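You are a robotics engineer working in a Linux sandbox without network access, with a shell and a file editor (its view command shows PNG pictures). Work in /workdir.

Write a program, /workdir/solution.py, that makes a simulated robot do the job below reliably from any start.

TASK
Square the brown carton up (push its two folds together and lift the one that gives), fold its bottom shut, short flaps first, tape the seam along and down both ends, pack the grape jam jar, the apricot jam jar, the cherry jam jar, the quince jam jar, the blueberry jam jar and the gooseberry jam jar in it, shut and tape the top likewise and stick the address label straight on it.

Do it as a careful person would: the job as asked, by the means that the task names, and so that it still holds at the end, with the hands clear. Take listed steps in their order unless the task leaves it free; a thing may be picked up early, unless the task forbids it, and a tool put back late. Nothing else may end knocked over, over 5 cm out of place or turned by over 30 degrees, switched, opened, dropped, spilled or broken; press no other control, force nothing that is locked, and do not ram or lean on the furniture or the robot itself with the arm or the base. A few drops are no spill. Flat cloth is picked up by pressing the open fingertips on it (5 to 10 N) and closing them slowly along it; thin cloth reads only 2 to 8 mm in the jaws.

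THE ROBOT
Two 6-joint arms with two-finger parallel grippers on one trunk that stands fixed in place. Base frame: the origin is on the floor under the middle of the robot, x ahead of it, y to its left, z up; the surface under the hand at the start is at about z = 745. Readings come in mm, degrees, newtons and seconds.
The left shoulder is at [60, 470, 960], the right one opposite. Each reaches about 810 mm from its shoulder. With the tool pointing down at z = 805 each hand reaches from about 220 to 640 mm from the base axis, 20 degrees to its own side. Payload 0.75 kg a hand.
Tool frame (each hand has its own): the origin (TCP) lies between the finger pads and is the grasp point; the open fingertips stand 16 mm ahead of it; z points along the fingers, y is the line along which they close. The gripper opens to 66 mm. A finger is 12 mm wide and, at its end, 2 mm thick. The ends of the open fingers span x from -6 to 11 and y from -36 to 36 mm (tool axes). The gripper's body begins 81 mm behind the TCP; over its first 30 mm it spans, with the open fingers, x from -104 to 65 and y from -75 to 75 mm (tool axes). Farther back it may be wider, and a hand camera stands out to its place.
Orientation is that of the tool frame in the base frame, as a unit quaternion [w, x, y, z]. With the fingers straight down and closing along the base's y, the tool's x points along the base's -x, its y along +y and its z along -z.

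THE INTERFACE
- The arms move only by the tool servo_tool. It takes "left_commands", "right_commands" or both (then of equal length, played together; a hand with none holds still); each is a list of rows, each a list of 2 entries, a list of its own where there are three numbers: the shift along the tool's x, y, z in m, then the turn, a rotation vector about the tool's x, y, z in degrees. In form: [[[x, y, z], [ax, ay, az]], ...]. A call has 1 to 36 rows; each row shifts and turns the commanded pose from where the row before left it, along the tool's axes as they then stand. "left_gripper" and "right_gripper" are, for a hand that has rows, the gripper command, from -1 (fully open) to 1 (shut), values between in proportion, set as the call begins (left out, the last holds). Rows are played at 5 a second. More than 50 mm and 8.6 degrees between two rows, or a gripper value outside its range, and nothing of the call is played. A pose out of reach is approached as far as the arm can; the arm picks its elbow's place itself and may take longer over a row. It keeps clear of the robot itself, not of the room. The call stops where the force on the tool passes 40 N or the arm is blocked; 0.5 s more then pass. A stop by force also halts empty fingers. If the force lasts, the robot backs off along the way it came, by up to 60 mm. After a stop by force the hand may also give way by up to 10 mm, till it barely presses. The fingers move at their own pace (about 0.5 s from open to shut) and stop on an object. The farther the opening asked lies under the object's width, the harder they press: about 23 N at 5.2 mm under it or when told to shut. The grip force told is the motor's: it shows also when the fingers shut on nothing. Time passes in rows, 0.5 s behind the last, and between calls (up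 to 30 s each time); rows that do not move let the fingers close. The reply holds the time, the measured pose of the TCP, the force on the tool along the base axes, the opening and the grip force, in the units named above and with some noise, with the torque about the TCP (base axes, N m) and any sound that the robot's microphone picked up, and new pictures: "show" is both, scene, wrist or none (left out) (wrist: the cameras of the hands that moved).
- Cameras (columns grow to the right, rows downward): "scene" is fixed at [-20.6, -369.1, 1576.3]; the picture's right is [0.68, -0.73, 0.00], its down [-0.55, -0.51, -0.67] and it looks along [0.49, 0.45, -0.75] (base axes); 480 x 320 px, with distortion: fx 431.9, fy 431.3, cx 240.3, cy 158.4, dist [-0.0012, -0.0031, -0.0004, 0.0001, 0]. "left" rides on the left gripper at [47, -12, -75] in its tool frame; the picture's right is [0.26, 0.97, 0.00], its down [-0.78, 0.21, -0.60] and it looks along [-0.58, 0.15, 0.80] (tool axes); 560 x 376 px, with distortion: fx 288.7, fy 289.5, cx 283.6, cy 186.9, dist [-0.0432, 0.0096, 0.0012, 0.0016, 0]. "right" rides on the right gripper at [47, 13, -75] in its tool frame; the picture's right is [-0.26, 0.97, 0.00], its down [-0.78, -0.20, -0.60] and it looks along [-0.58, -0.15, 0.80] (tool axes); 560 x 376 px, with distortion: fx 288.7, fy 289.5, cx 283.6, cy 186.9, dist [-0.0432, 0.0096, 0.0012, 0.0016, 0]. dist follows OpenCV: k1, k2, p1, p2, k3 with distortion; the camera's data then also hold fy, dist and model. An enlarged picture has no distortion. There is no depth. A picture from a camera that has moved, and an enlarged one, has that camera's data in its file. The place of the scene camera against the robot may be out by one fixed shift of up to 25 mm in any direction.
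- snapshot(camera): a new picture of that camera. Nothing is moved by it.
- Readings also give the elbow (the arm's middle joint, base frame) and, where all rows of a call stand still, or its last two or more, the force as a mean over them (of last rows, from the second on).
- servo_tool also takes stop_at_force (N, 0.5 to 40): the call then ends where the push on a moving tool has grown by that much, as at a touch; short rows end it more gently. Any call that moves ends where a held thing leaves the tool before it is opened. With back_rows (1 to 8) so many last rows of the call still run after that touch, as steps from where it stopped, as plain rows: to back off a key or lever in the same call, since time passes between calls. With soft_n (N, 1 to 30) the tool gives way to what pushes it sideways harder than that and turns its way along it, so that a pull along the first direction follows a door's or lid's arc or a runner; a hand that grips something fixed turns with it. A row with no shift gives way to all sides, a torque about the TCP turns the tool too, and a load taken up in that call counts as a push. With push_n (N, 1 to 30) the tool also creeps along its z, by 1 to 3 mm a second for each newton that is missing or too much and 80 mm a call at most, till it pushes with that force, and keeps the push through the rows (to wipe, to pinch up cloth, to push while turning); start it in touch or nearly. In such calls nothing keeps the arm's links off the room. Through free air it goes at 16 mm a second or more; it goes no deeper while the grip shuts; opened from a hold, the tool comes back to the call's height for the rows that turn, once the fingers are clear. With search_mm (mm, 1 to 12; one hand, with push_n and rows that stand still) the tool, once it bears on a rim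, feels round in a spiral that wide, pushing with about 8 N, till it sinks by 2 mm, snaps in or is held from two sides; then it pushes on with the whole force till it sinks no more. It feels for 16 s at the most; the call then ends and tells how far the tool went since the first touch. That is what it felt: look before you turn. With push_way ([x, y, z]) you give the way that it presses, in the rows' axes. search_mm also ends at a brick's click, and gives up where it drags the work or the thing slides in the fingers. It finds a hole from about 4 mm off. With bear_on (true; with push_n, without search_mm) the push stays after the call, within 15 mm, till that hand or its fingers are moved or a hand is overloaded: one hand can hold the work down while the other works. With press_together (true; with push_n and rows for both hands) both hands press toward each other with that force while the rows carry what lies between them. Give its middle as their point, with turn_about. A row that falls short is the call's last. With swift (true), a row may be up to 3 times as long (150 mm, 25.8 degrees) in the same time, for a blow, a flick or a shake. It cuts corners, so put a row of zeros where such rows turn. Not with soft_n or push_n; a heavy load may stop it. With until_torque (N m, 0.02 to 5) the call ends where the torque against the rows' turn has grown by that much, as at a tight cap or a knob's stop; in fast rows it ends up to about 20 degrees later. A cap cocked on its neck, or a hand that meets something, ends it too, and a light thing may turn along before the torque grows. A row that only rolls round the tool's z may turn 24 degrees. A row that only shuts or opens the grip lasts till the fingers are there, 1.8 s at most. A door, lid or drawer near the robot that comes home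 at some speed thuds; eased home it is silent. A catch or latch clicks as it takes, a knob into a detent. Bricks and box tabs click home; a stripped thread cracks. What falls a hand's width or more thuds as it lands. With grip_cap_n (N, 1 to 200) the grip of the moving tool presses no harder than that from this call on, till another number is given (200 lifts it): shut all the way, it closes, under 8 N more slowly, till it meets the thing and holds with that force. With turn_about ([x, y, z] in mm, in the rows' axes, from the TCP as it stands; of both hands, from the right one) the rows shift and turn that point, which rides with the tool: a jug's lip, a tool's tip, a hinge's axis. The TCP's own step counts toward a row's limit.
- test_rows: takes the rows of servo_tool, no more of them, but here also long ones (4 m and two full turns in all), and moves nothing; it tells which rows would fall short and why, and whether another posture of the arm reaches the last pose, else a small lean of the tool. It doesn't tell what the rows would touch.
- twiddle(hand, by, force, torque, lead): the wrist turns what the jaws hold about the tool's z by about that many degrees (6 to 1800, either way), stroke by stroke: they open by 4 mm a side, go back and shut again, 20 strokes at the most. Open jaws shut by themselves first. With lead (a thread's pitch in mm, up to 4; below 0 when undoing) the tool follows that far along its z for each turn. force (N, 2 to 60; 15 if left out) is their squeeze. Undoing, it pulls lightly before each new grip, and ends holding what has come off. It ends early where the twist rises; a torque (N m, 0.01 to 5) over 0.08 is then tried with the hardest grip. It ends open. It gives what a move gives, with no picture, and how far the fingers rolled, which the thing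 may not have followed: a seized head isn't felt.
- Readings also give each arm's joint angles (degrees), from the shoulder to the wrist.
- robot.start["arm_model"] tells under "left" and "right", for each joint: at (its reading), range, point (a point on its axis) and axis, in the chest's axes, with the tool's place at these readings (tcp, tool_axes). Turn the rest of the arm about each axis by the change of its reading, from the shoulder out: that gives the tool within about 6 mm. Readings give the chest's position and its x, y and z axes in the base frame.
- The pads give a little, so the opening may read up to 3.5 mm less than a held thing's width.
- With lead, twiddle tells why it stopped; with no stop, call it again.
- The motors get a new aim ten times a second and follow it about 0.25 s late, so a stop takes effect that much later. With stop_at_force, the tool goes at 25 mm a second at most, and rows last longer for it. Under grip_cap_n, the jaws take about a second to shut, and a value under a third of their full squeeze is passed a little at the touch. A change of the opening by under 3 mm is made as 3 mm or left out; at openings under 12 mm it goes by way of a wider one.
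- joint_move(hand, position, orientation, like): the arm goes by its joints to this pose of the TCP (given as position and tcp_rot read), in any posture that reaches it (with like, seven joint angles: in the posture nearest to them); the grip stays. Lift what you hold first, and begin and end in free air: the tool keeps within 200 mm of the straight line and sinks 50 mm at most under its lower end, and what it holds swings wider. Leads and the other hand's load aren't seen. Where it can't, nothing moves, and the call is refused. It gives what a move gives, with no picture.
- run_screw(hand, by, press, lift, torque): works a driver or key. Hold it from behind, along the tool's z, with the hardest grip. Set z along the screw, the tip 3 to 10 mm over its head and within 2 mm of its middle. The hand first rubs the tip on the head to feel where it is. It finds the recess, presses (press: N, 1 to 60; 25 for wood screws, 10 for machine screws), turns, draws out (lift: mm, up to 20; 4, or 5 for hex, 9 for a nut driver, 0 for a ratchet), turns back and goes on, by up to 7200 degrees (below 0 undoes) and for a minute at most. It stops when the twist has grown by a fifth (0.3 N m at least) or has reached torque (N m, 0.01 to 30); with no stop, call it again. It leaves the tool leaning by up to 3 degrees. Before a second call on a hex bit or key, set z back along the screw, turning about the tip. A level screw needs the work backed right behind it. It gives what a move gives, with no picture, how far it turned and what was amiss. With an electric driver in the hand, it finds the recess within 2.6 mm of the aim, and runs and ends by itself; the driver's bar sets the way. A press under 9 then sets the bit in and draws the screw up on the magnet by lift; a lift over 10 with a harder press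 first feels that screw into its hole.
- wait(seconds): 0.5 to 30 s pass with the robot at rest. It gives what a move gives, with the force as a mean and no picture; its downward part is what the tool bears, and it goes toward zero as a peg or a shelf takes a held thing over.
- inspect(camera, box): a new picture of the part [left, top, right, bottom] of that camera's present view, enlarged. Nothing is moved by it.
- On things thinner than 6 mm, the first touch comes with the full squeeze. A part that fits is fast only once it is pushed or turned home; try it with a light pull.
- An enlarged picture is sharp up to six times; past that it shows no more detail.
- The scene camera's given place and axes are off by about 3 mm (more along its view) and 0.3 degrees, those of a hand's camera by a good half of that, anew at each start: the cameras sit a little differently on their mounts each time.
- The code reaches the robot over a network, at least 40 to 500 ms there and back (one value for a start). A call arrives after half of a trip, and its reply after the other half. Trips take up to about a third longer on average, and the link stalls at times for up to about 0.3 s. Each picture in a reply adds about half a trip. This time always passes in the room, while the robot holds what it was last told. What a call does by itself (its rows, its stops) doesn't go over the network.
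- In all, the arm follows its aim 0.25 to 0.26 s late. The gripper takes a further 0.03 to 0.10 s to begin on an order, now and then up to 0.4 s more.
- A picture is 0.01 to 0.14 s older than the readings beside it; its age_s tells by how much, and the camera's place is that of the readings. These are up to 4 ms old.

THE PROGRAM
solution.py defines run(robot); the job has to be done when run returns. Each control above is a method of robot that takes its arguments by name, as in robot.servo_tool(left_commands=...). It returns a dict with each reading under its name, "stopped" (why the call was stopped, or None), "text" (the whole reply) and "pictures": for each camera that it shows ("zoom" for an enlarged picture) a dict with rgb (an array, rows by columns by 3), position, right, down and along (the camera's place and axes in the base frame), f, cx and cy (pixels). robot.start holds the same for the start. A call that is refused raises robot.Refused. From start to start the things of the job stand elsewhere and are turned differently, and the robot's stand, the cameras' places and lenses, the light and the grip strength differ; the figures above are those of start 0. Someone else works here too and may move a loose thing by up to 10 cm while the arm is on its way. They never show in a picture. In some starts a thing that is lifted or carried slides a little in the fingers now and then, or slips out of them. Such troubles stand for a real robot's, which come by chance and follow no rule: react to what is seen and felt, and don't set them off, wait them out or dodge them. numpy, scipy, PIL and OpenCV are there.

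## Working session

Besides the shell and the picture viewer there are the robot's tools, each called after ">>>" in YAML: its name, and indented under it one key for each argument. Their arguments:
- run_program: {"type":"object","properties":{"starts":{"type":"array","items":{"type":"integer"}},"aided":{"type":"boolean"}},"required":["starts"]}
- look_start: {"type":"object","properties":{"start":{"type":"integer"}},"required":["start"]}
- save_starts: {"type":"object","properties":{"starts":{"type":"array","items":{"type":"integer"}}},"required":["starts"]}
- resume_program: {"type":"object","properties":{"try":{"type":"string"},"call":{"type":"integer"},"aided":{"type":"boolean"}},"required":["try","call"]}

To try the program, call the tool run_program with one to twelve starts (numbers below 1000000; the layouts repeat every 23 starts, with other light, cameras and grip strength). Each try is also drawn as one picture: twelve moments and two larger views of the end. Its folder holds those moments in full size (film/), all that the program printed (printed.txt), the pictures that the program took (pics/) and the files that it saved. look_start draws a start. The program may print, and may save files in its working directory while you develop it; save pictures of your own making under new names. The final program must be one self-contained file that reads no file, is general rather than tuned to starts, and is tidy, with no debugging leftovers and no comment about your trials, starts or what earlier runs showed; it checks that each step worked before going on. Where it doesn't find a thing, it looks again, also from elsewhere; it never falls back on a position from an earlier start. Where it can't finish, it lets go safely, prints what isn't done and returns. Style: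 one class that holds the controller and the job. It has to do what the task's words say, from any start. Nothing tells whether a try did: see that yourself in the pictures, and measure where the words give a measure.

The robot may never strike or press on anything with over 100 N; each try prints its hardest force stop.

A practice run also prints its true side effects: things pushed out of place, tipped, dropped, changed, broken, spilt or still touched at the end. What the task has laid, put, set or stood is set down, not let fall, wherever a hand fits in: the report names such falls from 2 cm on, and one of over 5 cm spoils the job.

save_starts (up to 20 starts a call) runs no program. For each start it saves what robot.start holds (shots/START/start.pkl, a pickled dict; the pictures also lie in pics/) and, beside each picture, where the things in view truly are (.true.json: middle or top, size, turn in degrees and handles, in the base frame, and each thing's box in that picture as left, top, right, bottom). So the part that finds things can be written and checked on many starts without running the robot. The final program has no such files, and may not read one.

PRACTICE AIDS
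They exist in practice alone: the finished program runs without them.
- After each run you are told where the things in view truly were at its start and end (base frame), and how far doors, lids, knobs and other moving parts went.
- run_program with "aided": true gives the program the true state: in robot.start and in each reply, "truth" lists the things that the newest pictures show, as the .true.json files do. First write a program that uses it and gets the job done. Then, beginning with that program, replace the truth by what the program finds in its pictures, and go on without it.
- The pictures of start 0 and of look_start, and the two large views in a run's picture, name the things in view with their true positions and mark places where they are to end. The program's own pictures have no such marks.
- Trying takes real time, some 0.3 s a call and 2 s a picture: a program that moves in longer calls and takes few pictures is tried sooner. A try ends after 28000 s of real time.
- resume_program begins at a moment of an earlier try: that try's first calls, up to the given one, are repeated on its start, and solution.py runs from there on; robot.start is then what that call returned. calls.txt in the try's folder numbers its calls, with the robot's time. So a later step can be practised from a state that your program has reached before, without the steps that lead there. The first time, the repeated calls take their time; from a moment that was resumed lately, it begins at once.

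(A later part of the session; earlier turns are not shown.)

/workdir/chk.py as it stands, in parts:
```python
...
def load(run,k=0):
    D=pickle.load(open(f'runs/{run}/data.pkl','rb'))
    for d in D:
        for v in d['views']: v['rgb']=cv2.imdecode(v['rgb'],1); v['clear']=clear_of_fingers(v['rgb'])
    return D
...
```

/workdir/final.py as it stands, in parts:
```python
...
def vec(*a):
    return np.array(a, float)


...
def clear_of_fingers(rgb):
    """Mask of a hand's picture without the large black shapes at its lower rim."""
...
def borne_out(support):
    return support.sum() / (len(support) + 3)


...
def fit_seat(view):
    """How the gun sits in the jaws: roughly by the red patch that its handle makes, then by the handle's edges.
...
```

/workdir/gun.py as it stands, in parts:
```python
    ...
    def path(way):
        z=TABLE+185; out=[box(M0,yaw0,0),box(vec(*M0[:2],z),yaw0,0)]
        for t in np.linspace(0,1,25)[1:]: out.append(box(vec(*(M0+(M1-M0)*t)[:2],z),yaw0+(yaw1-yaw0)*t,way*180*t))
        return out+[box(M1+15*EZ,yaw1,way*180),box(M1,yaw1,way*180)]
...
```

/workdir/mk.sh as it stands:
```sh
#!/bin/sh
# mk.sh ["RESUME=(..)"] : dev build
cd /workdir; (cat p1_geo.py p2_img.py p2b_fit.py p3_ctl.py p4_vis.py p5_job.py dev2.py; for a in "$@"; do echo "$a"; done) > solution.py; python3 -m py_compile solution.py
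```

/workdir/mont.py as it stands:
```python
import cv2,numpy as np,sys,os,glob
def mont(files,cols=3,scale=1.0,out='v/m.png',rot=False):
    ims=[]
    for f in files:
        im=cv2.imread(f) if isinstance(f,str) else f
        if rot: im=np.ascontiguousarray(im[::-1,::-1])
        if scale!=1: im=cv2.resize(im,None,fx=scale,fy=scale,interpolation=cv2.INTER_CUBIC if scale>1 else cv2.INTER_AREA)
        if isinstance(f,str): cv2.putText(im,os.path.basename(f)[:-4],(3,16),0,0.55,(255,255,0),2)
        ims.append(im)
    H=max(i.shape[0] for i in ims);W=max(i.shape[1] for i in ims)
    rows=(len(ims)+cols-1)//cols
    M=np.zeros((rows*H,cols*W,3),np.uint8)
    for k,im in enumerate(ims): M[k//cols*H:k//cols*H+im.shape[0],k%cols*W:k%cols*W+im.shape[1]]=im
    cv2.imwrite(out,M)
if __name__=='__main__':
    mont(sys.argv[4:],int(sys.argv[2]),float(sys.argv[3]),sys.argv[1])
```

View /workdir/v/ends.png

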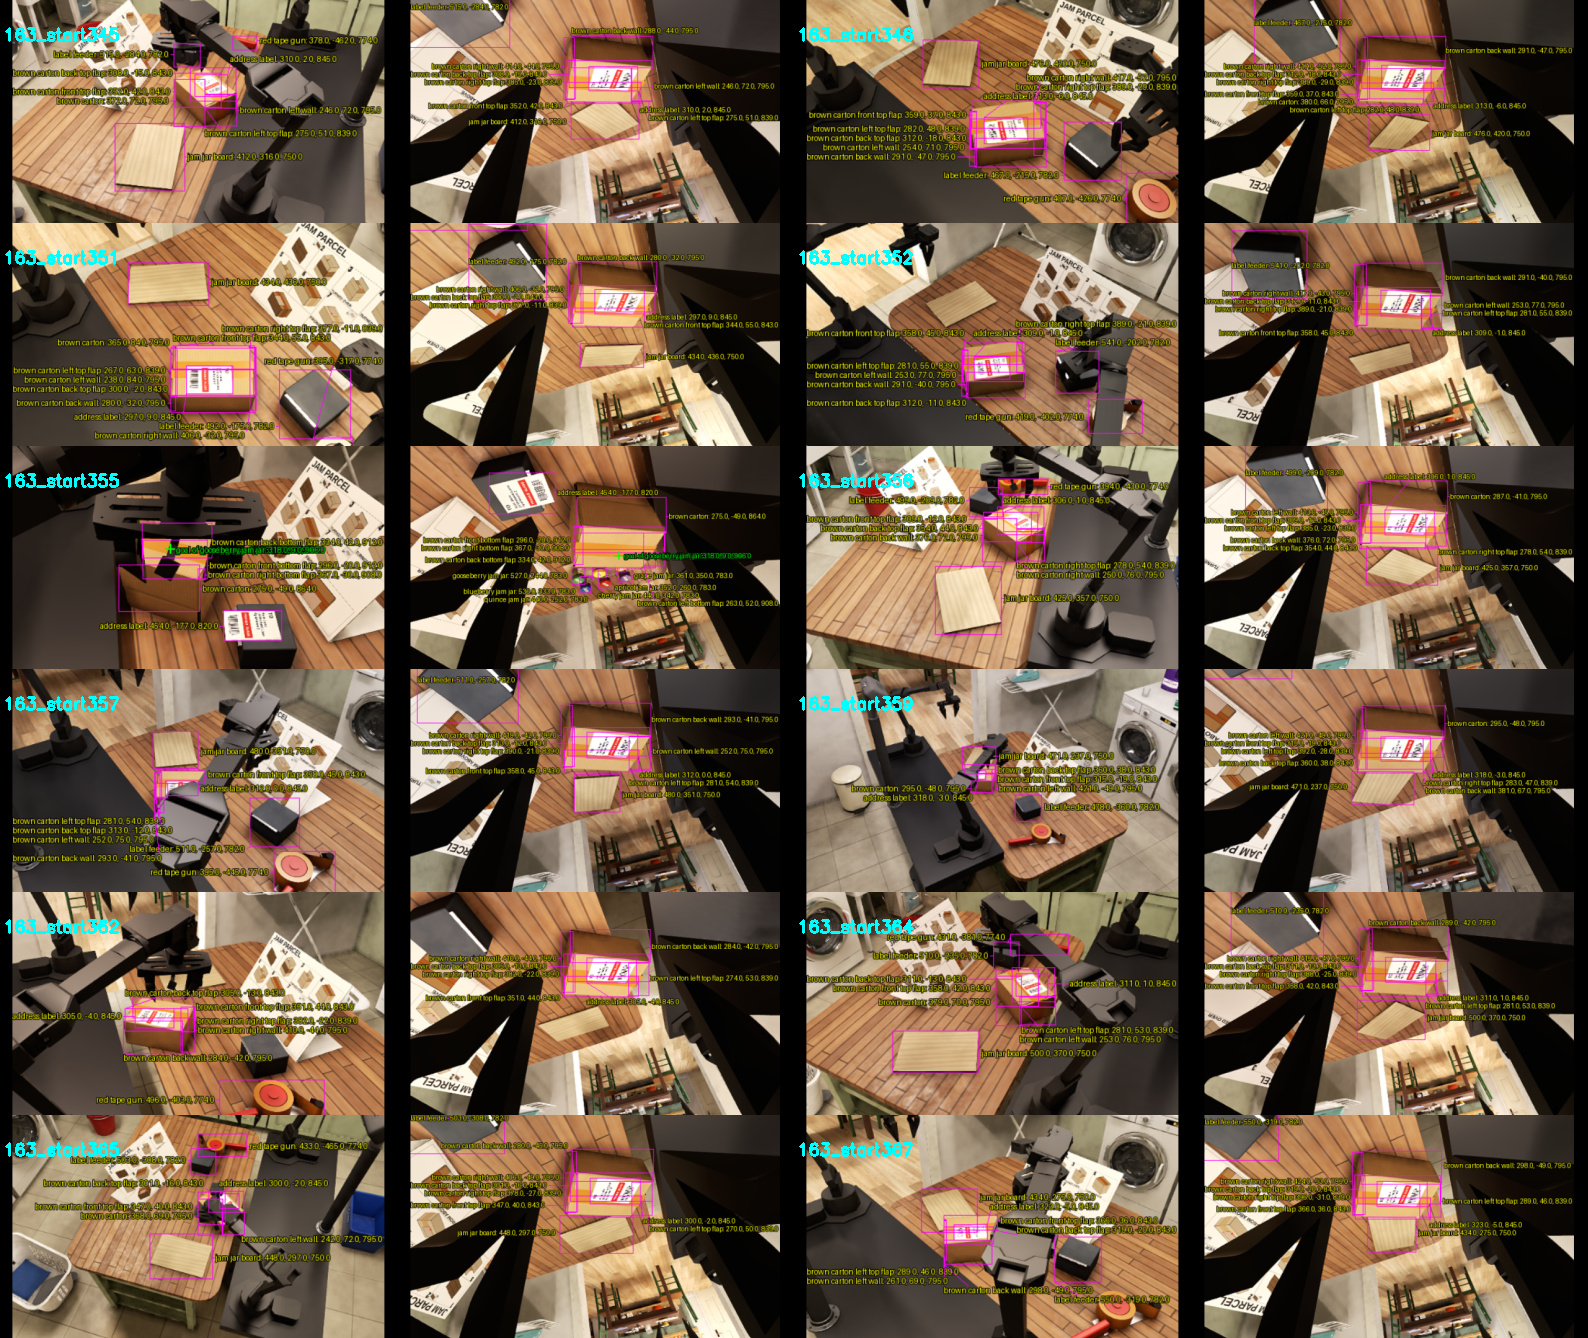

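View /workdir/v/tapes.png

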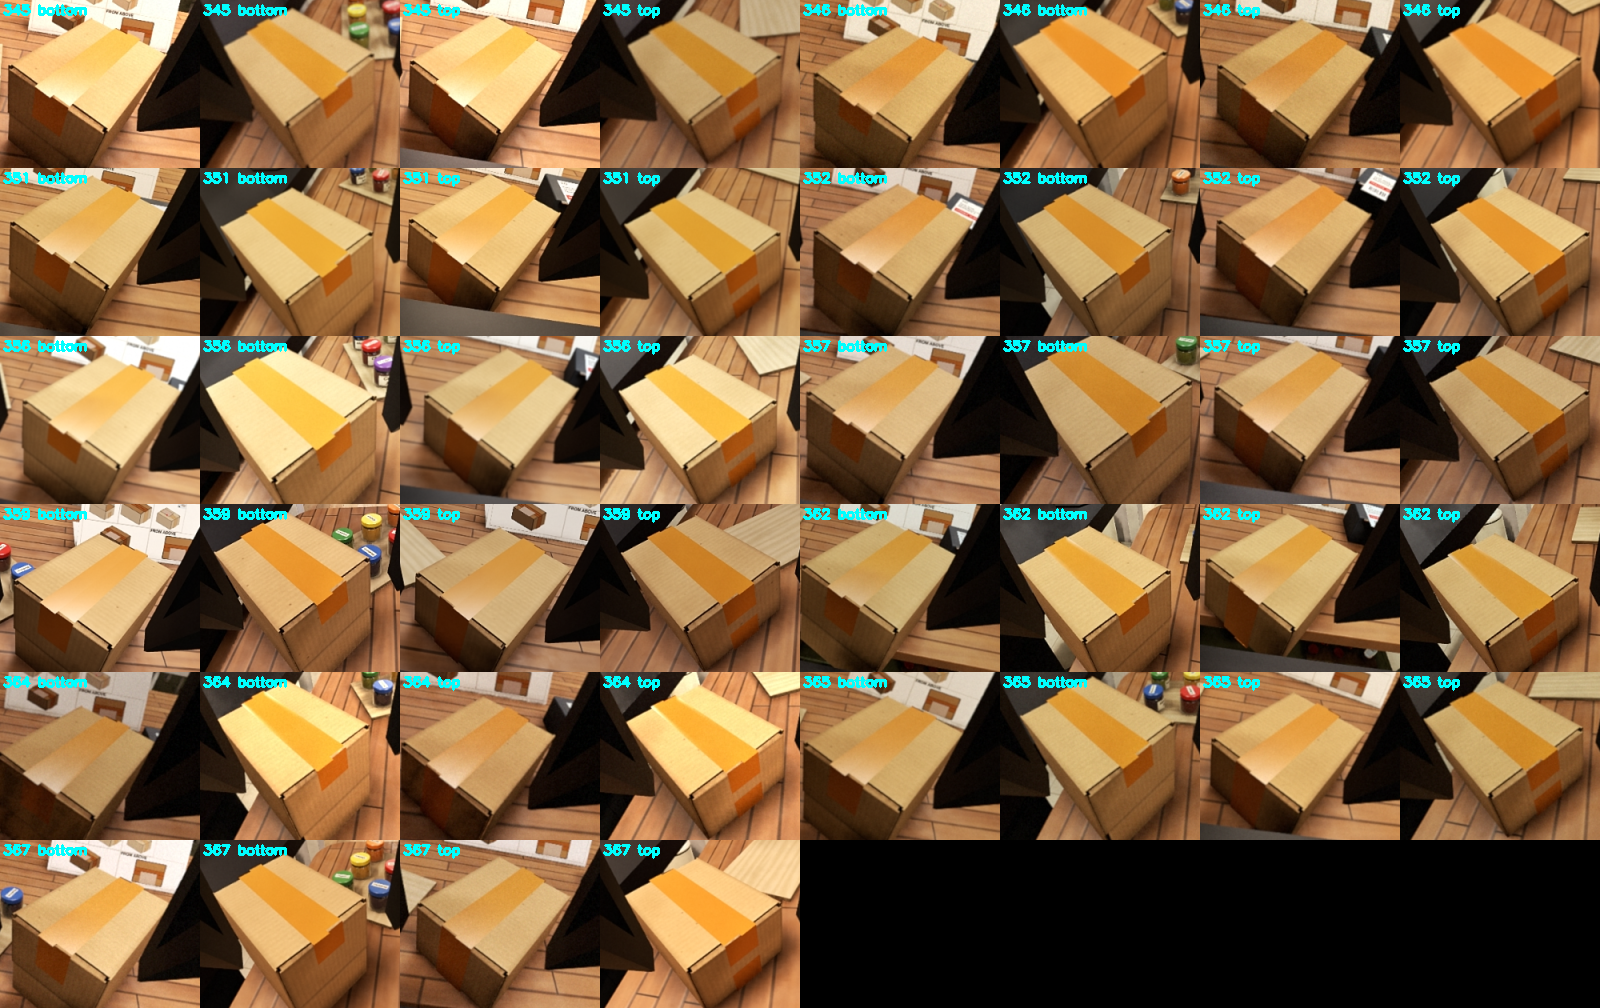

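```bash
cd /workdir; cat > /tmp/s355.py <<'EOF'
import sys,glob,json,cv2,numpy as np
sys.path.insert(0,'/workdir')
from final import *
from mont import mont
num=lambda f:int(f.split('/')[-1].split('_')[0])
Rc=Rotation.from_matrix(np.c_[[-0.26,0.97,0],[-0.78,-0.2,-0.6],[-0.58,-0.15,0.8]]).as_matrix()
def seat(f):
    c=json.load(open(f+'.json')); rgb=cv2.imread(f+'.png')[...,::-1].copy()
    v={k:c[k] for k in ("f","fy","cx","cy","dist")}; v.update(rgb=rgb,hand='right',C=vec(47,13,-75),R=Rc,tool=(np.zeros(3),np.eye(3)),arm=[],tint=np.zeros(2),clear=clear_of_fingers(rgb))
    s,sup=fit_seat(v); return np.round(s,1),round(borne_out(sup),2),np.round(c['position'])
fs=[f[:-5] for f in sorted(glob.glob('runs/163_start355/pics/*.json'),key=num) if 270<num(f)<520]
print([(num(f),f.split('_')[-1][0]) for f in fs])
for f in fs:
    if 'right' in f:
        c=json.load(open(f+'.json')); rgb=cv2.imread(f+'.png'); 
        r=seat(f)
        if r[1]>0.15: print(num(f),*r)
EOF
python3 /tmp/s355.py; grep -n "^TAPE_WAY" -A3 p*.py; sed -n '/def at_work/,/^    def /p' p5_job.py; sed -n '/def bear(/,/^    def /p' p3_ctl.py; sed -n '/def lag(/,/^    def /p' p3_ctl.py; grep -n "^def gun_axes" -A8 p*.py; grep -n "^ROLLER\|^WORK\|^LONG\|^HINGE" p*.py; grep -h "ADVANCE" runs/15[6-9]*/log.txt runs/16[01]*/log.txt | awk '{print $2}' | sort -n | uniq -c; sed -n '/def shove/,/def centre/p' p5_job.py
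```

```text
[(280, 'r'), (282, 'r'), (285, 'r'), (291, 'r'), (295, 'r'), (324, 'r'), (329, 'r'), (340, 'l'), (341, 'r'), (343, 'l'), (346, 'r'), (348, 'l'), (349, 'r'), (362, 'r'), (364, 'r'), (367, 'r'), (373, 'r'), (376, 'r'), (405, 'r'), (411, 'r'), (421, 'l'), (422, 'r'), (424, 'l'), (428, 'r'), (430, 'l'), (431, 'r'), (443, 'r'), (445, 'r'), (449, 'r'), (454, 'r'), (457, 'r'), (482, 'r'), (488, 'r'), (498, 'l'), (499, 'r'), (501, 'l'), (504, 'r'), (506, 'l'), (507, 'r')]
285 [47.1 18.2 32.6] 0.51 [ 206. -377.  830.]
291 [47.6 -8.2 35.2] 0.47 [ 246. -378.  857.]
295 [47.2 -8.  35.5] 0.34 [ 378.  -56. 1236.]
324 [47.1 -9.2 37.5] 0.31 [  46.  159. 1171.]
329 [47.  -9.7 38.3] 0.44 [ 251. -376.  849.]
364 [ 46.3  25.8 -25.2] 0.17 [ 256. -396. 1089.]
367 [46.6 19.3 33. ] 0.53 [ 210. -385.  832.]
373 [47.3 -6.9 36. ] 0.46 [ 247. -383.  856.]
376 [46.9 -6.5 36.5] 0.36 [ 379.  -59. 1237.]
405 [46.8 -8.6 39.2] 0.29 [  48.  161. 1169.]
411 [47.1 -8.6 39.6] 0.41 [ 251. -384.  846.]
445 [ 46.1  24.7 -24.5] 0.18 [ 261. -400. 1089.]
449 [49.4 15.7 32.4] 0.49 [ 214. -393.  831.]
454 [47.2 -6.6 36.2] 0.46 [ 245. -393.  857.]
457 [47.  -6.3 36.6] 0.34 [ 378.  -61. 1233.]
482 [46.8 -7.4 41. ] 0.34 [  60.  158. 1163.]
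488 [47.1 -7.9 40.8] 0.5 [ 256. -392.  843.]
p1_geo.py:47:TAPE_WAY = ((135, 50, -19), (130, -35, -18), (118, -35, -13), (116, -10, -13), (109, 16, -19), (-40, 12, -25),
p1_geo.py-48-            (-108, 12, -45), (-131, -4, -51), (-127, -14, -55), (-121, -40, -55), (-114, -42, -36), (-145, 30, -30),
p1_geo.py-49-            (0, 55, -25))
p1_geo.py-50-
    def at_work(self, state):
        """The carton upright where both hands have room to work on it, and the right arm can run the gun along it."""
        def placed(place):
            return changed(state, place, WORK_YAW + place[1] / 10, 0)

        def points(place):
            return np.r_[outline(placed(place)), skin([block((-135, -32, 0), (140, 32, 60), *carton_pose(placed(place)))])]

        return placed(self.site(points, 335, 10, 14)[1])

    def opening(self, state):
    def bear(self, hand, force, spot=TIP, most=12.0):
        """Press with the force, and tell how far from the aim the surface was met; the aim goes there."""
        way, total = unit(force), 0.0
        self.move(hand, push=force, about=spot)
        for _ in range(3):
            further = np.clip(total + self.lag(hand, spot) @ way, -most, most) - total
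            if abs(further) < 1.5:
                break
            self.shift(hand, further * way, step=3)
            total += further
        return total * way

    def glide(self, hand, q):
    def lag(self, hand, spot=TIP):
        """How far a point of the tool is from where it was meant to be."""
        (p, R), (p0, R0) = self.measured(hand), self.aim(hand)
        return p + R @ spot - p0 - R0 @ spot

    def resync(self, hand):
p1_geo.py:587:def gun_axes(u, tilt):
p1_geo.py-588-    """The gun's axes as it runs against the way u, roller down; a negative tilt has the roller trail."""
p1_geo.py-589-    x, z = slant(-u, tilt), np.cross(u, EZ)
p1_geo.py-590-    return np.c_[x, np.cross(z, x), z]
p1_geo.py:28:LONG, SHORT, BOARD = 100.0, 70.0, 3.5
p1_geo.py:29:HINGE, FLAP = (48.5, 44.5), (70.0, 71.0)
p1_geo.py:31:WORK_YAW = -36.5
      1 5
    def shove(self, place, yaw):
        """Slide the upright carton between both hands to this place and yaw, or part of the way.

        The loose tube is caged by two corners; once an end is shut, the carton is clasped by its end walls.
        """
        self.upright()
        start, way = self.box, np.r_[place - self.box[:2], wrap(yaw - self.box[2]), np.zeros(10)]
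        maker, turns, options, force = caging, (0, -90, 90), (55, 45, 65), 0
        if is_shut(start) or is_shut(start, lower=True):
            maker, turns, options, force = clasping, (0, -20, 20, -40, 40), (1, -1), 7

        def keys(share):
            states = [start + part * way for part in np.linspace(0, share, 5)]
            return [(start, 35, 40), (start, 8), *zip(states), (states[-1], 5), (states[-1], 35, 40)]

        def planned(share, turn):
            return {hand: self.choose(hand, partial(maker, hand, turn), zip(options), keys(share)) for hand in HANDS}

        option, value = best(product((1, 0.5, 0.25), turns), lambda o: min(found[1] for found in planned(*o).values()), 3)
        self.note("SHOVE", way[:3], maker.__name__, option, round(value))
        if value < -8:
            raise RuntimeError("the hands have no room round the carton")
        hands, path = {hand: found[0] for hand, found in planned(*option).items()}, keys(option[0])
        self.go_both(hands, path)
        self.confirm()
        for leg, step, push in ((path[1:2], 12, 0), (path[2:3], 2, force), (path[3:-2], 5, force),
                                (path[-2:-1], 1, 0), (path[-1:], 12, 0)):
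            self.move_both(hands, *leg, step=step, grip=66, pushes=inward(leg[-1][0][2], push))
            self.note_state()
        self.find_carton(path[-1][0], start)

    def centre(self, loaded=False, slack=1.7):
```

```bash
cd /workdir; grep -n "" runs/163_start365/calls.txt | grep -iv "servo_tool$\|snapshot$\|joint_move$" | head; for s in 345 346 351 352 356 357 359 362 364 365 367; do python3 - $s <<'EOF'
import sys,re
s=sys.argv[1]; L=[l.split() for l in open(f'/workdir/runs/163_start{s}/calls.txt') if l[0].isdigit()]
t=[float(l[1]) for l in L]; k=[l[3][:2] for l in L]; d=[0]+[b-a for a,b in zip(t,t[1:])]
out=[]
for i in range(5,len(L)-30):
    if k[i-3:i+1]==['sn','se','se','sn'] and d[i-2]>6 and k[i+1:i+12].count('se')>=10:
        j=i+1
        while k[j]=='se': j+=1
        m=j
        while k[m]=='jo': m+=1
        n=m
        while k[n]=='se': n+=1
        out.append((i,j-i-1,n-m))
print(s,out)
EOF
done
```

```text
116:116 285.1 s wait
137:137 336.9 s wait
345 [(252, 12, 19)]
346 [(254, 12, 19), (595, 12, 20)]
351 [(271, 12, 19)]
352 [(257, 11, 20)]
356 [(240, 11, 18), (676, 12, 20)]
357 [(272, 12, 19), (646, 12, 23)]
359 [(264, 12, 19), (592, 12, 22)]
362 []
364 [(272, 12, 19)]
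365 [(273, 11, 18), (601, 12, 19)]
367 [(293, 12, 19)]
```

```bash
cd /workdir; sed -n '/def note_roller/,/^    def /p' dev2.py; grep -n "MAXTROUBLE\|UNTIL" dev2.py | head; ./mk.sh "MAXTROUBLE=2" "UNTIL=3"; python3 -c "import solution"
```

```text
    def note_roller(s, top, u):
        g = s.aided() and s.scene().get('red tape gun')
        if not g: return
        grasp = seat_of(s.seat)
        H, C = vec(*g['handles'][0]), vec(*g['centre']); p, R = s.measured('right'); Z = R @ grasp[1].T @ EZ; d = unit(C-H); Z = unit(Z-d*(d@Z))
        X = rot(Z, -10.4) @ d; P = C + 141.5*X - 51*np.cross(Z, X); A = np.c_[u, np.cross(EZ, u), EZ]; P0 = p + R @ grasp[1].T @ (ROLLER - grasp[0])
        t = true_state(s.fresh, s.box); T = top if t is None else vec(*t[0][:2], t[1]+50.25)
        s.note('.   roller', ((P-T) @ A).round(), 'vs model', ((P-P0) @ A).round(), 'box', ((T-top) @ A).round())
    def note_jars(s):
127:        if s.troubles >= globals().get('MAXTROUBLE', 8): raise KeyError('enough')
163:            if k >= globals().get('UNTIL', 99): raise KeyError('until')
```

>>> run_program:
  starts: [355]
  aided: true

```text
start 355: the program ran to its end; ended at 1207 s after 740 calls; force stops 0; side effects: none; picture: runs/164_start355/film.png
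truly, at the start (base frame, mm): brown carton middle [381.0, 30.0, 747.0], turned -6.0 degrees; grape jam jar middle [361.0, 350.0, 783.0], turned -87.0 degrees; brown carton inside top [377.0, -12.0, 818.0], turned -6.0 degrees; apricot jam jar middle [352.0, 260.0, 783.0], turned -109.0 degrees; cherry jam jar middle [448.0, 342.0, 783.0], turned -75.0 degrees; quince jam jar middle [440.0, 252.0, 783.0], turned -100.0 degrees; blueberry jam jar middle [536.0, 333.0, 783.0], turned -95.0 degrees; gooseberry jam jar middle [527.0, 244.0, 783.0], turned -83.0 degrees; address label middle [454.0, -177.0, 820.0], turned -103.0 degrees; brown carton left wall middle [351.0, 33.0, 753.0], turned to 2.0 degrees (shut 90.0, open 0.0); brown carton left bottom flap middle [343.0, -47.0, 753.0], turned to 0.0 degrees (shut 90.0, open 0.0); brown carton front bottom flap middle [373.0, -54.0, 747.0], turned to 0.0 degrees (shut 90.0, open 0.0); brown carton left top flap middle [359.0, 112.0, 753.0], turned to 0.0 degrees (shut 90.0, open 0.0); brown carton front top flap middle [390.0, 113.0, 747.0], turned to 0.0 degrees (shut 90.0, open 0.0); brown carton back wall middle [520.0, 16.0, 756.0], turned to 178.0 degrees (shut 90.0, open 0.0); brown carton back bottom flap middle [512.0, -68.0, 756.0], turned to 0.0 degrees (shut 90.0, open 0.0)
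truly, at the end (base frame, mm): brown carton middle [292.0, -51.0, 864.0], turned -35.0 degrees; grape jam jar middle [361.0, 350.0, 783.0], turned -87.0 degrees; brown carton inside top [333.0, 8.0, 906.0], turned -35.0 degrees; apricot jam jar middle [352.0, 260.0, 783.0], turned -109.0 degrees; cherry jam jar middle [448.0, 342.0, 783.0], turned -75.0 degrees; quince jam jar middle [440.0, 252.0, 783.0], turned -100.0 degrees; blueberry jam jar middle [536.0, 333.0, 783.0], turned -95.0 degrees; gooseberry jam jar middle [527.0, 244.0, 783.0], turned -83.0 degrees; address label middle [454.0, -177.0, 820.0], turned -103.0 degrees; brown carton left bottom flap middle [278.0, 49.0, 908.0], turned to 89.9 degrees (shut 90.0, open 0.0); brown carton back bottom flap middle [350.0, 40.0, 912.0], turned to 90.2 degrees (shut 90.0, open 0.0); brown carton front bottom flap middle [312.0, -22.0, 912.0], turned to 90.2 degrees (shut 90.0, open 0.0); brown carton left wall middle [248.0, 68.0, 864.0], turned to 92.1 degrees (shut 90.0, open 0.0); brown carton back wall middle [370.0, 69.0, 864.0], turned to 87.9 degrees (shut 90.0, open 0.0); brown carton right bottom flap middle [384.0, -30.0, 908.0], turned to 89.9 degrees (shut 90.0, open 0.0); red tape gun middle [361.0, -387.0, 774.0], turned 8.0 degrees
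truly, parts that move: brown carton left wall turns from 90 (shut) to 0 (open) degrees: 2 at the start, 2 to 135 on the way, 92.1 at the end; brown carton left bottom flap turns from 90 (shut) to 0 (open) degrees: 0 at the start, -1.3 to 90.8 on the way, 89.9 at the end; brown carton front bottom flap turns from 90 (shut) to 0 (open) degrees: 0 at the start, -5.8 to 90.4 on the way, 90.2 at the end; brown carton left top flap turns from 90 (shut) to 0 (open) degrees: 0 at the start, -1 to 0.2 on the way, -0.8 at the end; brown carton front top flap turns from 90 (shut) to 0 (open) degrees: 0 at the start, -0.6 to 1.4 on the way, 1.1 at the end; brown carton back wall turns from 90 (shut) to 0 (open) degrees: 178 at the start, 45 to 178 on the way, 87.9 at the end; brown carton back bottom flap turns from 90 (shut) to 0 (open) degrees: 0 at the start, -11.2 to 90.3 on the way, 90.2 at the end; brown carton back top flap turns from 90 (shut) to 0 (open) degrees: 0 at the start, 0 to 1.7 on the way, 1.6 at the end
Trouble: the right hand can't reach its place
EXC turning it over KeyError('until')
```

```bash
cd /workdir; cp final.py solution.py; L=runs/164_start355/log.txt; n=$(grep -n "SWERVE" $L | head -1 | cut -d: -f1); tail -n +$((n-3)) $L | cut -c1-150 | grep -v "^choose\|^\.see" | head -150; grep -i "grip\|calib\|errors" $L | head -8 | cut -c1-200
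```

```text
.279 p park:1298 |r [288 -295 1128] e[-0.1 0.8 -3.4] F[0 0 0] w66 g0
  BOX 320 16 y-34.4 r0 k91.9 [90 90 90 90|0 1 3 0] 0.77/174 err 5 -1 1 0 1 -0 0 -0 0
MARK shut1 call 281 t486 cpu58 mb250
SWERVE (-13, 0) -2
.282 s look:1370 |r [285 -395 1002] e[0.7 1.7 3.8] F[1 0 3] w66 g0
.284 s take_gun:2030 |r [292 -393 827] e[2.9 1.3 1.6] F[3 -1 -1] w66 g0
.285 p take_gun:2031 |r [290 -397 795] e[-1.3 -1.1 -0.6] F[-2 1 -3] w56 g0
.287 p settle:1142 |r [292 -396 797] e[1.1 -0.5 0.9] F[2 0 2] w56 g0
.288 p settle:1142 |r [290 -396 795] e[-0.6 -0.5 -0.7] F[0 2 -3] w56 g0
.289 p take_gun:2034 |r [310 -397 766] e[-0.5 0.6 -0.9] F[-1 1 -3] w56 g0
.290 p take_gun:2035 |r [310 -397 766] e[-0.6 0.6 -0.7] F[0 1 -2] w22 g23
.291 p take_gun:2041 |r [310 -398 797] e[-0.6 -0.5 -0.1] F[3 3 -7] w22 g23
.292 p take_gun:2042 |r [340 -398 854] e[0.9 -0.8 1.8] F[0 -1 2] w22 g23
  seat [46.9 -8.8 36.4] 0.41 true [54.  2. -9.] 35.6
SWERVE (-13, 0) -2
.295 p glide:1162 |r [420 -51 1132] e[-0.6 0.6 -0.3] F[-5 -6 -7] w22 g23
.296 p glide:1162 |r [411 -37 1151] e[-1 -0.1 -1.3] F[-4 -4 -8] w22 g23
  seat [46.5 -9.  35.8] 0.45 true [ 49.   1. -13.] 35.2
SWERVE (-13, 0) -2
.299 p tape_end:2211 |l [297 34 929] e[0.2 0.6 -2 ] F[0 -1 13] w66 g0
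.300 p run_tape:2104 |r [411 -33 1069] e[-0.6 0.9 1.3] F[3 3 -2] w22 g22
.   roller [130.  -1. -32.] vs model [-4. -4.  2.] box [-4. -2.  0.]
.302 p run_tape:2106 |r [419 -26 1069] e[-1.5 0.4 0.1] F[0 2 -4] w22 g23
.   roller [117.  -4. -34.] vs model [-2. -5.  1.] box [-4. -2.  0.]
.304 p run_tape:2107 |r [414 -22 1068] e[-7 4.6 -0.2] F[1 -5 -7] w22 g23
.   roller [115.  -1. -33.] vs model [ 5. -3.  2.] box [-4. -2.  0.]
.306 p run_tape:2111 |r [408 -19 1068] e[-6.5 6.8 -0.3] F[6 0 -5] w22 g23
.   roller [116.  -2. -34.] vs model [11. -4.  2.] box [1. 0. 0.]
.308 p run_tape:2111 |r [404 -20 1068] e[-5.7 4.9 0.1] F[4 0 -5] w22 g23
.   roller [115.  -3. -34.] vs model [13. -2.  1.] box [6. 3. 0.]
.310 p run_tape:2111 |r [399 -19 1068] e[-5.1 4.6 -0.4] F[5 -1 -5] w23 g23
.   roller [114.  -3. -34.] vs model [16.  1.  2.] box [11.  5.  0.]
.312 p run_tape:2111 |r [395 -20 1067] e[-3.6 3.5 -1 ] F[3 0 -6] w23 g23
.   roller [117.  -3. -34.] vs model [22.  4.  2.] box [16.  8.  0.]
.314 p run_tape:2111 |r [393 -21 1068] e[0.4 1.4 -0.3] F[7 2 -4] w23 g23
.   roller [116.  -2. -34.] vs model [22.  4.  1.] box [21.  8.  0.]
.316 p run_tape:2111 |r [390 -23 1068] e[2.5 -1.8 -0.1] F[6 -2 -6] w23 g23
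.   roller [117.  -5. -33.] vs model [22.  3.  2.] box [26.  8.  0.]
ADVANCE 30 
.318 p run_tape:2115 |r [385 -20 1091] e[-2.7 1.3 -2.6] F[4 -2 -6] w24 g23 HEARD rip
.   roller [115.  -8. -10.] vs model [27.  1.  3.] box [26.  8.  0.]
.320 p run_tape:2120 |r [355 -15 1119] e[-2.4 2 0.5] F[1 1 -4] w22 g23
.   roller [89. -4. 17.] vs model [10.  3.  1.] box [25.  8.  0.]
.322 p run_tape:2122 |r [344 -8 1115] e[0.6 -0.2 0.1] F[1 4 -4] w22 g23
.   roller [77. -6. 13.] vs model [11.  2.  1.] box [25.  8.  0.]
.324 p bear:1147 |r [344 -8 1114] e[0.7 -0.9 -0.9] F[1 0 3] w22 g23 HEARD rip
.325 p run_tape:2129 |r [312 14 1113] e[3.5 -2.4 -1.9] F[0 0 3] w22 g23 HEARD rip
.   roller [40. -7. 12.] vs model [10.  2.  2.] box [25.  8.  0.]
.327 p hold_aside:2162 |l [306 99 992] e[0.2 -0.2 0.9] F[1 -2 -1] w66 g0
.328 s hold_aside:2164 |l [338 76 1053] e[-3.7 0.9 2.2] F[-9 7 -3] w66 g0
.329 s hold_aside:2164 |l [340 73 989] e[-1.3 -1.8 8.3] F[0 -2 3] w66 g0
.330 p hold_aside:2165 |l [341 74 931] e[-0.9 -1 0.9] F[0 0 -1] w66 g0
.331 p hold_aside:2166 |l [342 74 930] e[-0.2 -0.6 0.2] F[-3 2 16] w66 g0
.332 p run_tape:2132 |r [138 140 1078] e[-1.6 -1.2 -14.1] F[2 -8 -5] w22 g24 HEARD rip, rip, rip
.   roller [-118.   -8.    1.] vs model [7. 1. 5.] box [25.  1.  0.]
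.334 p run_tape:2133 |r [108 158 1072] e[-9.1 1.5 -11.2] F[-1 2 -4] w22 g23
.   roller [-137.   -6.    5.] vs model [8. 2. 6.] box [25.  1.  0.]
TROUBLE run_tape:2135/roll:2100/move:1112/play:1088 the right hand can't reach its place call 335
  state 312 14 y-36.4 r0 k92.1 [90 90 90 90|0 1 3 0] z119 p-0
.337 p let_go:2536 |l [342 74 930] e[-0.1 -0.7 0.6] F[2 -1 0] w66 g0
.338 p draw_off:2526 |l [364 107 989] e[-0.3 0.3 -1 ] F[-3 2 -2] w66 g0
.339 p let_go:2533 |r [114 156 1098] e[-2.8 -0.8 -0.2] F[2 -13 -10] w22 g23
  seat [ 47.  -11.5  38.6] 0.25 true [ 48.   2. -12.] 37.3
.342 p glide:1162 |r [53 122 1130] e[0 0.1 -1 ] F[-5 15 2] w22 g23 HEARD snap
.343 p glide:1162 |r [413 -176 1047] e[0.8 -0.5 -0.6] F[3 9 -5] w22 g23
.344 p glide:1162 |r [345 -397 918] e[0.6 0 0.6] F[-1 0 -2] w22 g23
.345 p glide:1162 |r [344 -398 846] e[-0.7 -0.3 -1.3] F[0 3 -10] w22 g22
  seat [47.1 -9.9 38.3] 0.43 true [ 50.   4. -10.] 37.5
.348 p put_gun:2081 |r [309 -399 788] e[-0.6 -1.6 -0.8] F[-1 -1 -3] w22 g23
.349 p put_gun:2082 |r [311 -398 765] e[1.2 -0.2 1.2] F[-1 -2 2] w22 g23
.350 p put_gun:2086 |r [311 -398 765] e[1.3 -0.2 1.1] F[2 -1 3] w22 g23
.351 p put_gun:2087 |r [311 -396 765] e[1.7 1.1 0.9] F[-1 1 4] w56 g0
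.352 p draw_off:2526 |r [309 -398 819] e[-0.6 -0.6 -0.5] F[0 -2 0] w56 g0
.353 p let_go:2536 |r [309 -398 818] e[-0.8 -0.2 -0.8] F[-4 -1 1] w66 g0
.354 p draw_off:2526 |r [310 -396 873] e[0.4 1.5 -0.6] F[2 4 -2] w66 g0
.355 s park:1296 |l [289 293 1133] e[1.5 -2.7 0.9] F[6 -4 4] w66 g0
.356 s park:1296 |r [285 -295 1131] e[-2.5 0.6 -0.6] F[-6 -2 -5] w66 g0
.359 s look:1370 |l [173 161 1161] e[0.3 2.3 0.2] F[-2 8 -8] w66 g0
.361 s park:1296 |l [289 294 1132] e[1.1 -2.2 0.7] F[5 -4 5] w66 g0
.362 s look:1370 |r [173 -134 1161] e[0.5 -2.6 0.8] F[-2 -8 -6] w66 g0
.364 s park:1296 |r [289 -294 1132] e[1 2.1 0.1] F[5 4 6] w66 g0
  BOX 315 14 y-35.5 r0 k91.2 [90 90 90 90|0 1 3 0] 0.78/692 err 3 0 1 0 -1 -0 0 -0 0
  BOX 317 14 y-35.6 r0 k93.3 [90 90 90 90|0 1 3 0] 0.77/381 err 4 -0 1 -0 1 -0 0 -0 0
SHOVE [18.5 -3.5  0.1] clasping (1, 0) 5
.369 s shove:1787 |l [221 78 950] e[1.8 -1.9 6.5] F[1 -1 4] w66 g0
.370 s shove:1787 |r [415 -55 950] e[1.4 -2.6 5.7] F[-15 -12 -2] w66 g0
.conf 316 13 y-34.3 r0 k91.8 [90 90 90 90|0 1 3 0] 0.77/108
.374 p shove:1791 |l [240 61 909] e[-0.7 -3.7 5.5] F[1 -3 3] w66 g0 |r [396 -38 911] e[4.1 -0.9 6.9] F[7 5 4] w66 g0
.state 313 13 y-36.1 r-0 k92.1 [90 90 90 90|0 1 3 0] z119 p0
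.376 p shove:1791 |l [246 57 909] e[-1.4 -2.3 5 ] F[-7 6 4] w66 g1 |r [386 -31 910] e[0.7 1.2 6.4] F[4 -6 2] w66 g0
.state 313 13 y-36.2 r0 k92.0 [90 90 90 90|0 1 3 0] z119 p-0
.378 p shove:1791 |l [261 53 909] e[-4.6 -2.5 5 ] F[-9 9 3] w66 g1 |r [402 -34 910] e[-2 2 6.4] F[1 -6 2] w66 g0
.state 329 10 y-35.7 r-0 k92.1 [90 90 90 90|0 1 3 0] z119 p-0
.380 p shove:1791 |l [261 55 909] e[-0.7 -4.1 5 ] F[0 -6 2] w66 g0 |r [403 -34 910] e[-5.2 5.1 6.3] F[1 2 2] w66 g0
.state 329 10 y-35.5 r0 k92.0 [90 90 90 90|0 1 3 0] z119 p0
.382 p shove:1791 |l [237 76 944] e[0.1 -0.2 -0.2] F[1 -3 -3] w66 g0 |r [433 -55 946] e[0.4 0.7 2.4] F[9 7 1] w66 g0
.state 329 10 y-35.7 r0 k92.0 [90 90 90 90|0 1 3 0] z119 p-0
.384 s park:1296 |l [287 295 1127] e[-0.7 -0.9 -4.9] F[0 0 -5] w66 g0
.385 s park:1296 |r [289 -294 1132] e[0.8 2.4 0.8] F[5 4 4] w66 g0
  BOX 332 10 y-35.3 r0 k92.3 [90 90 90 90|0 1 3 0] 0.78/394 err 3 -1 0 -0 0 -0 0 -0 0
.389 s shut_flaps:1957 |r [261 -75 1027] e[2.9 -0.9 6.6] F[1 -1 4] w66 g0
.390 p shut_flaps:1958 |r [266 -67 988] e[1.9 -0.7 1.8] F[2 3 1] w0 g18
.391 p shut_flaps:1959 |r [301 -12 954] e[-0.5 0.3 0.4] F[0 -1 -1] w0 g18
.state 329 10 y-35.7 r0 k92.0 [90 90 90 90|0 1 3 0] z119 p-0
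.393 p shut_flaps:1961 |r [335 -34 928] e[-18.3 9.6 0 ] F[-8 -1 9] w0 g18
.state 331 11 y-35.7 r-0 k92.1 [90 90 90 90|0 1 3 0] z119 p-0
.state 331 11 y-35.7 r-0 k92.1 [90 90 90 90|0 1 3 0] z119 p-0
.396 s shut_flaps:1975 |l [340 63 1037] e[1.8 1 7.8] F[0 0 4] w66 g0
.397 p shut_flaps:1976 |l [340 62 1037] e[2.4 0.4 8.2] F[1 -2 4] w66 g0
.398 p shut_flaps:1977 |l [313 27 953] e[0.3 0.9 0.7] F[-1 2 -1] w66 g0
.399 p shut_flaps:1978 |l [311 25 929] e[-1 -0.4 -1.8] F[0 -4 14] w66 g0
.state 331 11 y-35.5 r0 k92.1 [90 90 90 90|0 1 3 0] z119 p0
.401 p shut_flaps:1982 |r [275 -51 1015] e[0.4 -0.5 -0.1] F[3 4 1] w0 g18
.402 s park:1296 |r [288 -295 1127] e[-0.4 1.2 -4.9] F[0 1 -5] w0 g18
.403 p park:1298 |r [287 -295 1128] e[-0.6 1.2 -4.1] F[-1 0 -2] w66 g0
  BOX 335 8 y-34.7 r0 k92.7 [90 90 90 90|0 1 3 0] 0.79/192 err 4 -2 1 -0 1 -0 0 -0 0
MARK shut1 call 405 t677 cpu67 mb250
SWERVE (-15, 0) 2
.406 s look:1370 |r [287 -394 1003] e[1.4 2 4 ] F[1 0 3] w66 g0
.408 s take_gun:2030 |r [293 -399 827] e[3.1 0.6 2.2] F[2 -2 0] w66 g0
.409 p take_gun:2031 |r [296 -400 796] e[1.2 -0.5 0.2] F[2 -1 0] w56 g0
.411 p take_gun:2034 |r [315 -401 768] e[0.5 -0.8 0.8] F[1 -2 0] w56 g0
.412 p take_gun:2035 |r [314 -400 767] e[-0.3 0.2 0.3] F[-2 1 1] w22 g24
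.413 p take_gun:2041 |r [314 -400 797] e[-0.2 0.6 0 ] F[-1 0 -2] w22 g23
.414 p take_gun:2042 |r [340 -401 853] e[0.3 -1.1 1.3] F[0 -3 2] w22 g23
  seat [47.  -8.  37.1] 0.39 true [53.  2. -9.] 36.3
SWERVE (-15, 0) 2
.417 p glide:1162 |r [438 -69 1125] e[-0.1 -0.4 0 ] F[-5 -8 -8] w22 g23
.418 p glide:1162 |r [427 -46 1152] e[0.5 0.1 -0.5] F[0 -2 -6] w22 g23
  seat [46.5 -8.5 36.4] 0.53 true [ 48.   1. -12.] 36.2
SWERVE (-15, 0) 2
.421 p tape_end:2211 |l [311 26 929] e[-1.3 0.7 -1.9] F[0 0 14] w66 g0
.422 p run_tape:2104 |r [428 -42 1068] e[1 0.6 0.4] F[0 2 -5] w22 g23
.   roller [132.  -1. -34.] vs model [-2. -4.  1.] box [-4. -1.  0.]
.424 p run_tape:2106 |r [426 -35 1068] e[-0.5 0.2 -0.8] F[-1 -1 -6] w22 g23
.   roller [117.  -5. -34.] vs model [-3. -6.  2.] box [-4. -1.  0.]
.426 p run_tape:2107 |r [420 -30 1068] e[-7.2 5.2 -0.8] F[2 -4 -6] w22 g23
.   roller [115.  -1. -35.] vs model [ 4. -3.  1.] box [-5. -2.  0.]
.428 p run_tape:2111 |r [416 -28 1069] e[-5.6 6.6 0.2] F[9 5 -2] w22 g23
.   roller [117.  -0. -34.] vs model [10. -2.  1.] box [0. 1. 0.]
.430 p run_tape:2111 |r [411 -28 1068] e[-5 5.5 -0.8] F[8 6 -1] w22 g22
.   roller [116.   0. -34.] vs model [14.  2.  2.] box [5. 3. 0.]
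.432 p run_tape:2111 |r [408 -29 1068] e[-2.8 3.6 -1 ] F[6 0 -4] w23 g23
.   roller [116.  -0. -35.] vs model [15.  4.  1.] box [10.  6.  0.]
.434 p run_tape:2111 |r [403 -29 1067] e[-2.1 3 -1.3] F[5 2 -4] w23 g23
.   roller [117.  -1. -35.] vs model [20.  6.  1.] box [15.  8.  0.]
.436 p run_tape:2111 |r [399 -30 1070] e[0 1.3 1.2] F[7 -1 -4] w23 g23
.   roller [117.  -3. -32.] vs model [22.  6.  2.] box [20. 10.  0.]
.438 p run_tape:2111 |r [397 -30 1070] e[3.1 -0.2 1.9] F[6 -2 -6] w24 g23
.   roller [115.  -4. -31.] vs model [20.  5.  2.] box [25. 11.  0.]
calibrated 2056 2.06 [[-1.15, 0.67, 0.22, -0.14, -1.02, -2.57, -0.23, -1.25, -0.02, -0.09, -0.07, 0.02, 0.47, 0.08], [-0.46, -0.25, -0.11, 1.32, -1.52, -0.78, -0.15, 2.99, 0.19, 0.03, -0.09, -0.03, -0
calibrated 2056 0.5 [[-0.19, 0.2, 0.1, 0.0, -0.92, -2.65, 1.48, -1.03, -1.51, -0.13, -0.1, 0.01, 0.13, -0.11], [-0.25, -0.37, 0.08, 1.36, -1.55, -0.77, -0.28, 2.78, -0.8, 0.0, -0.07, -0.03, -0.01, 0.2
```

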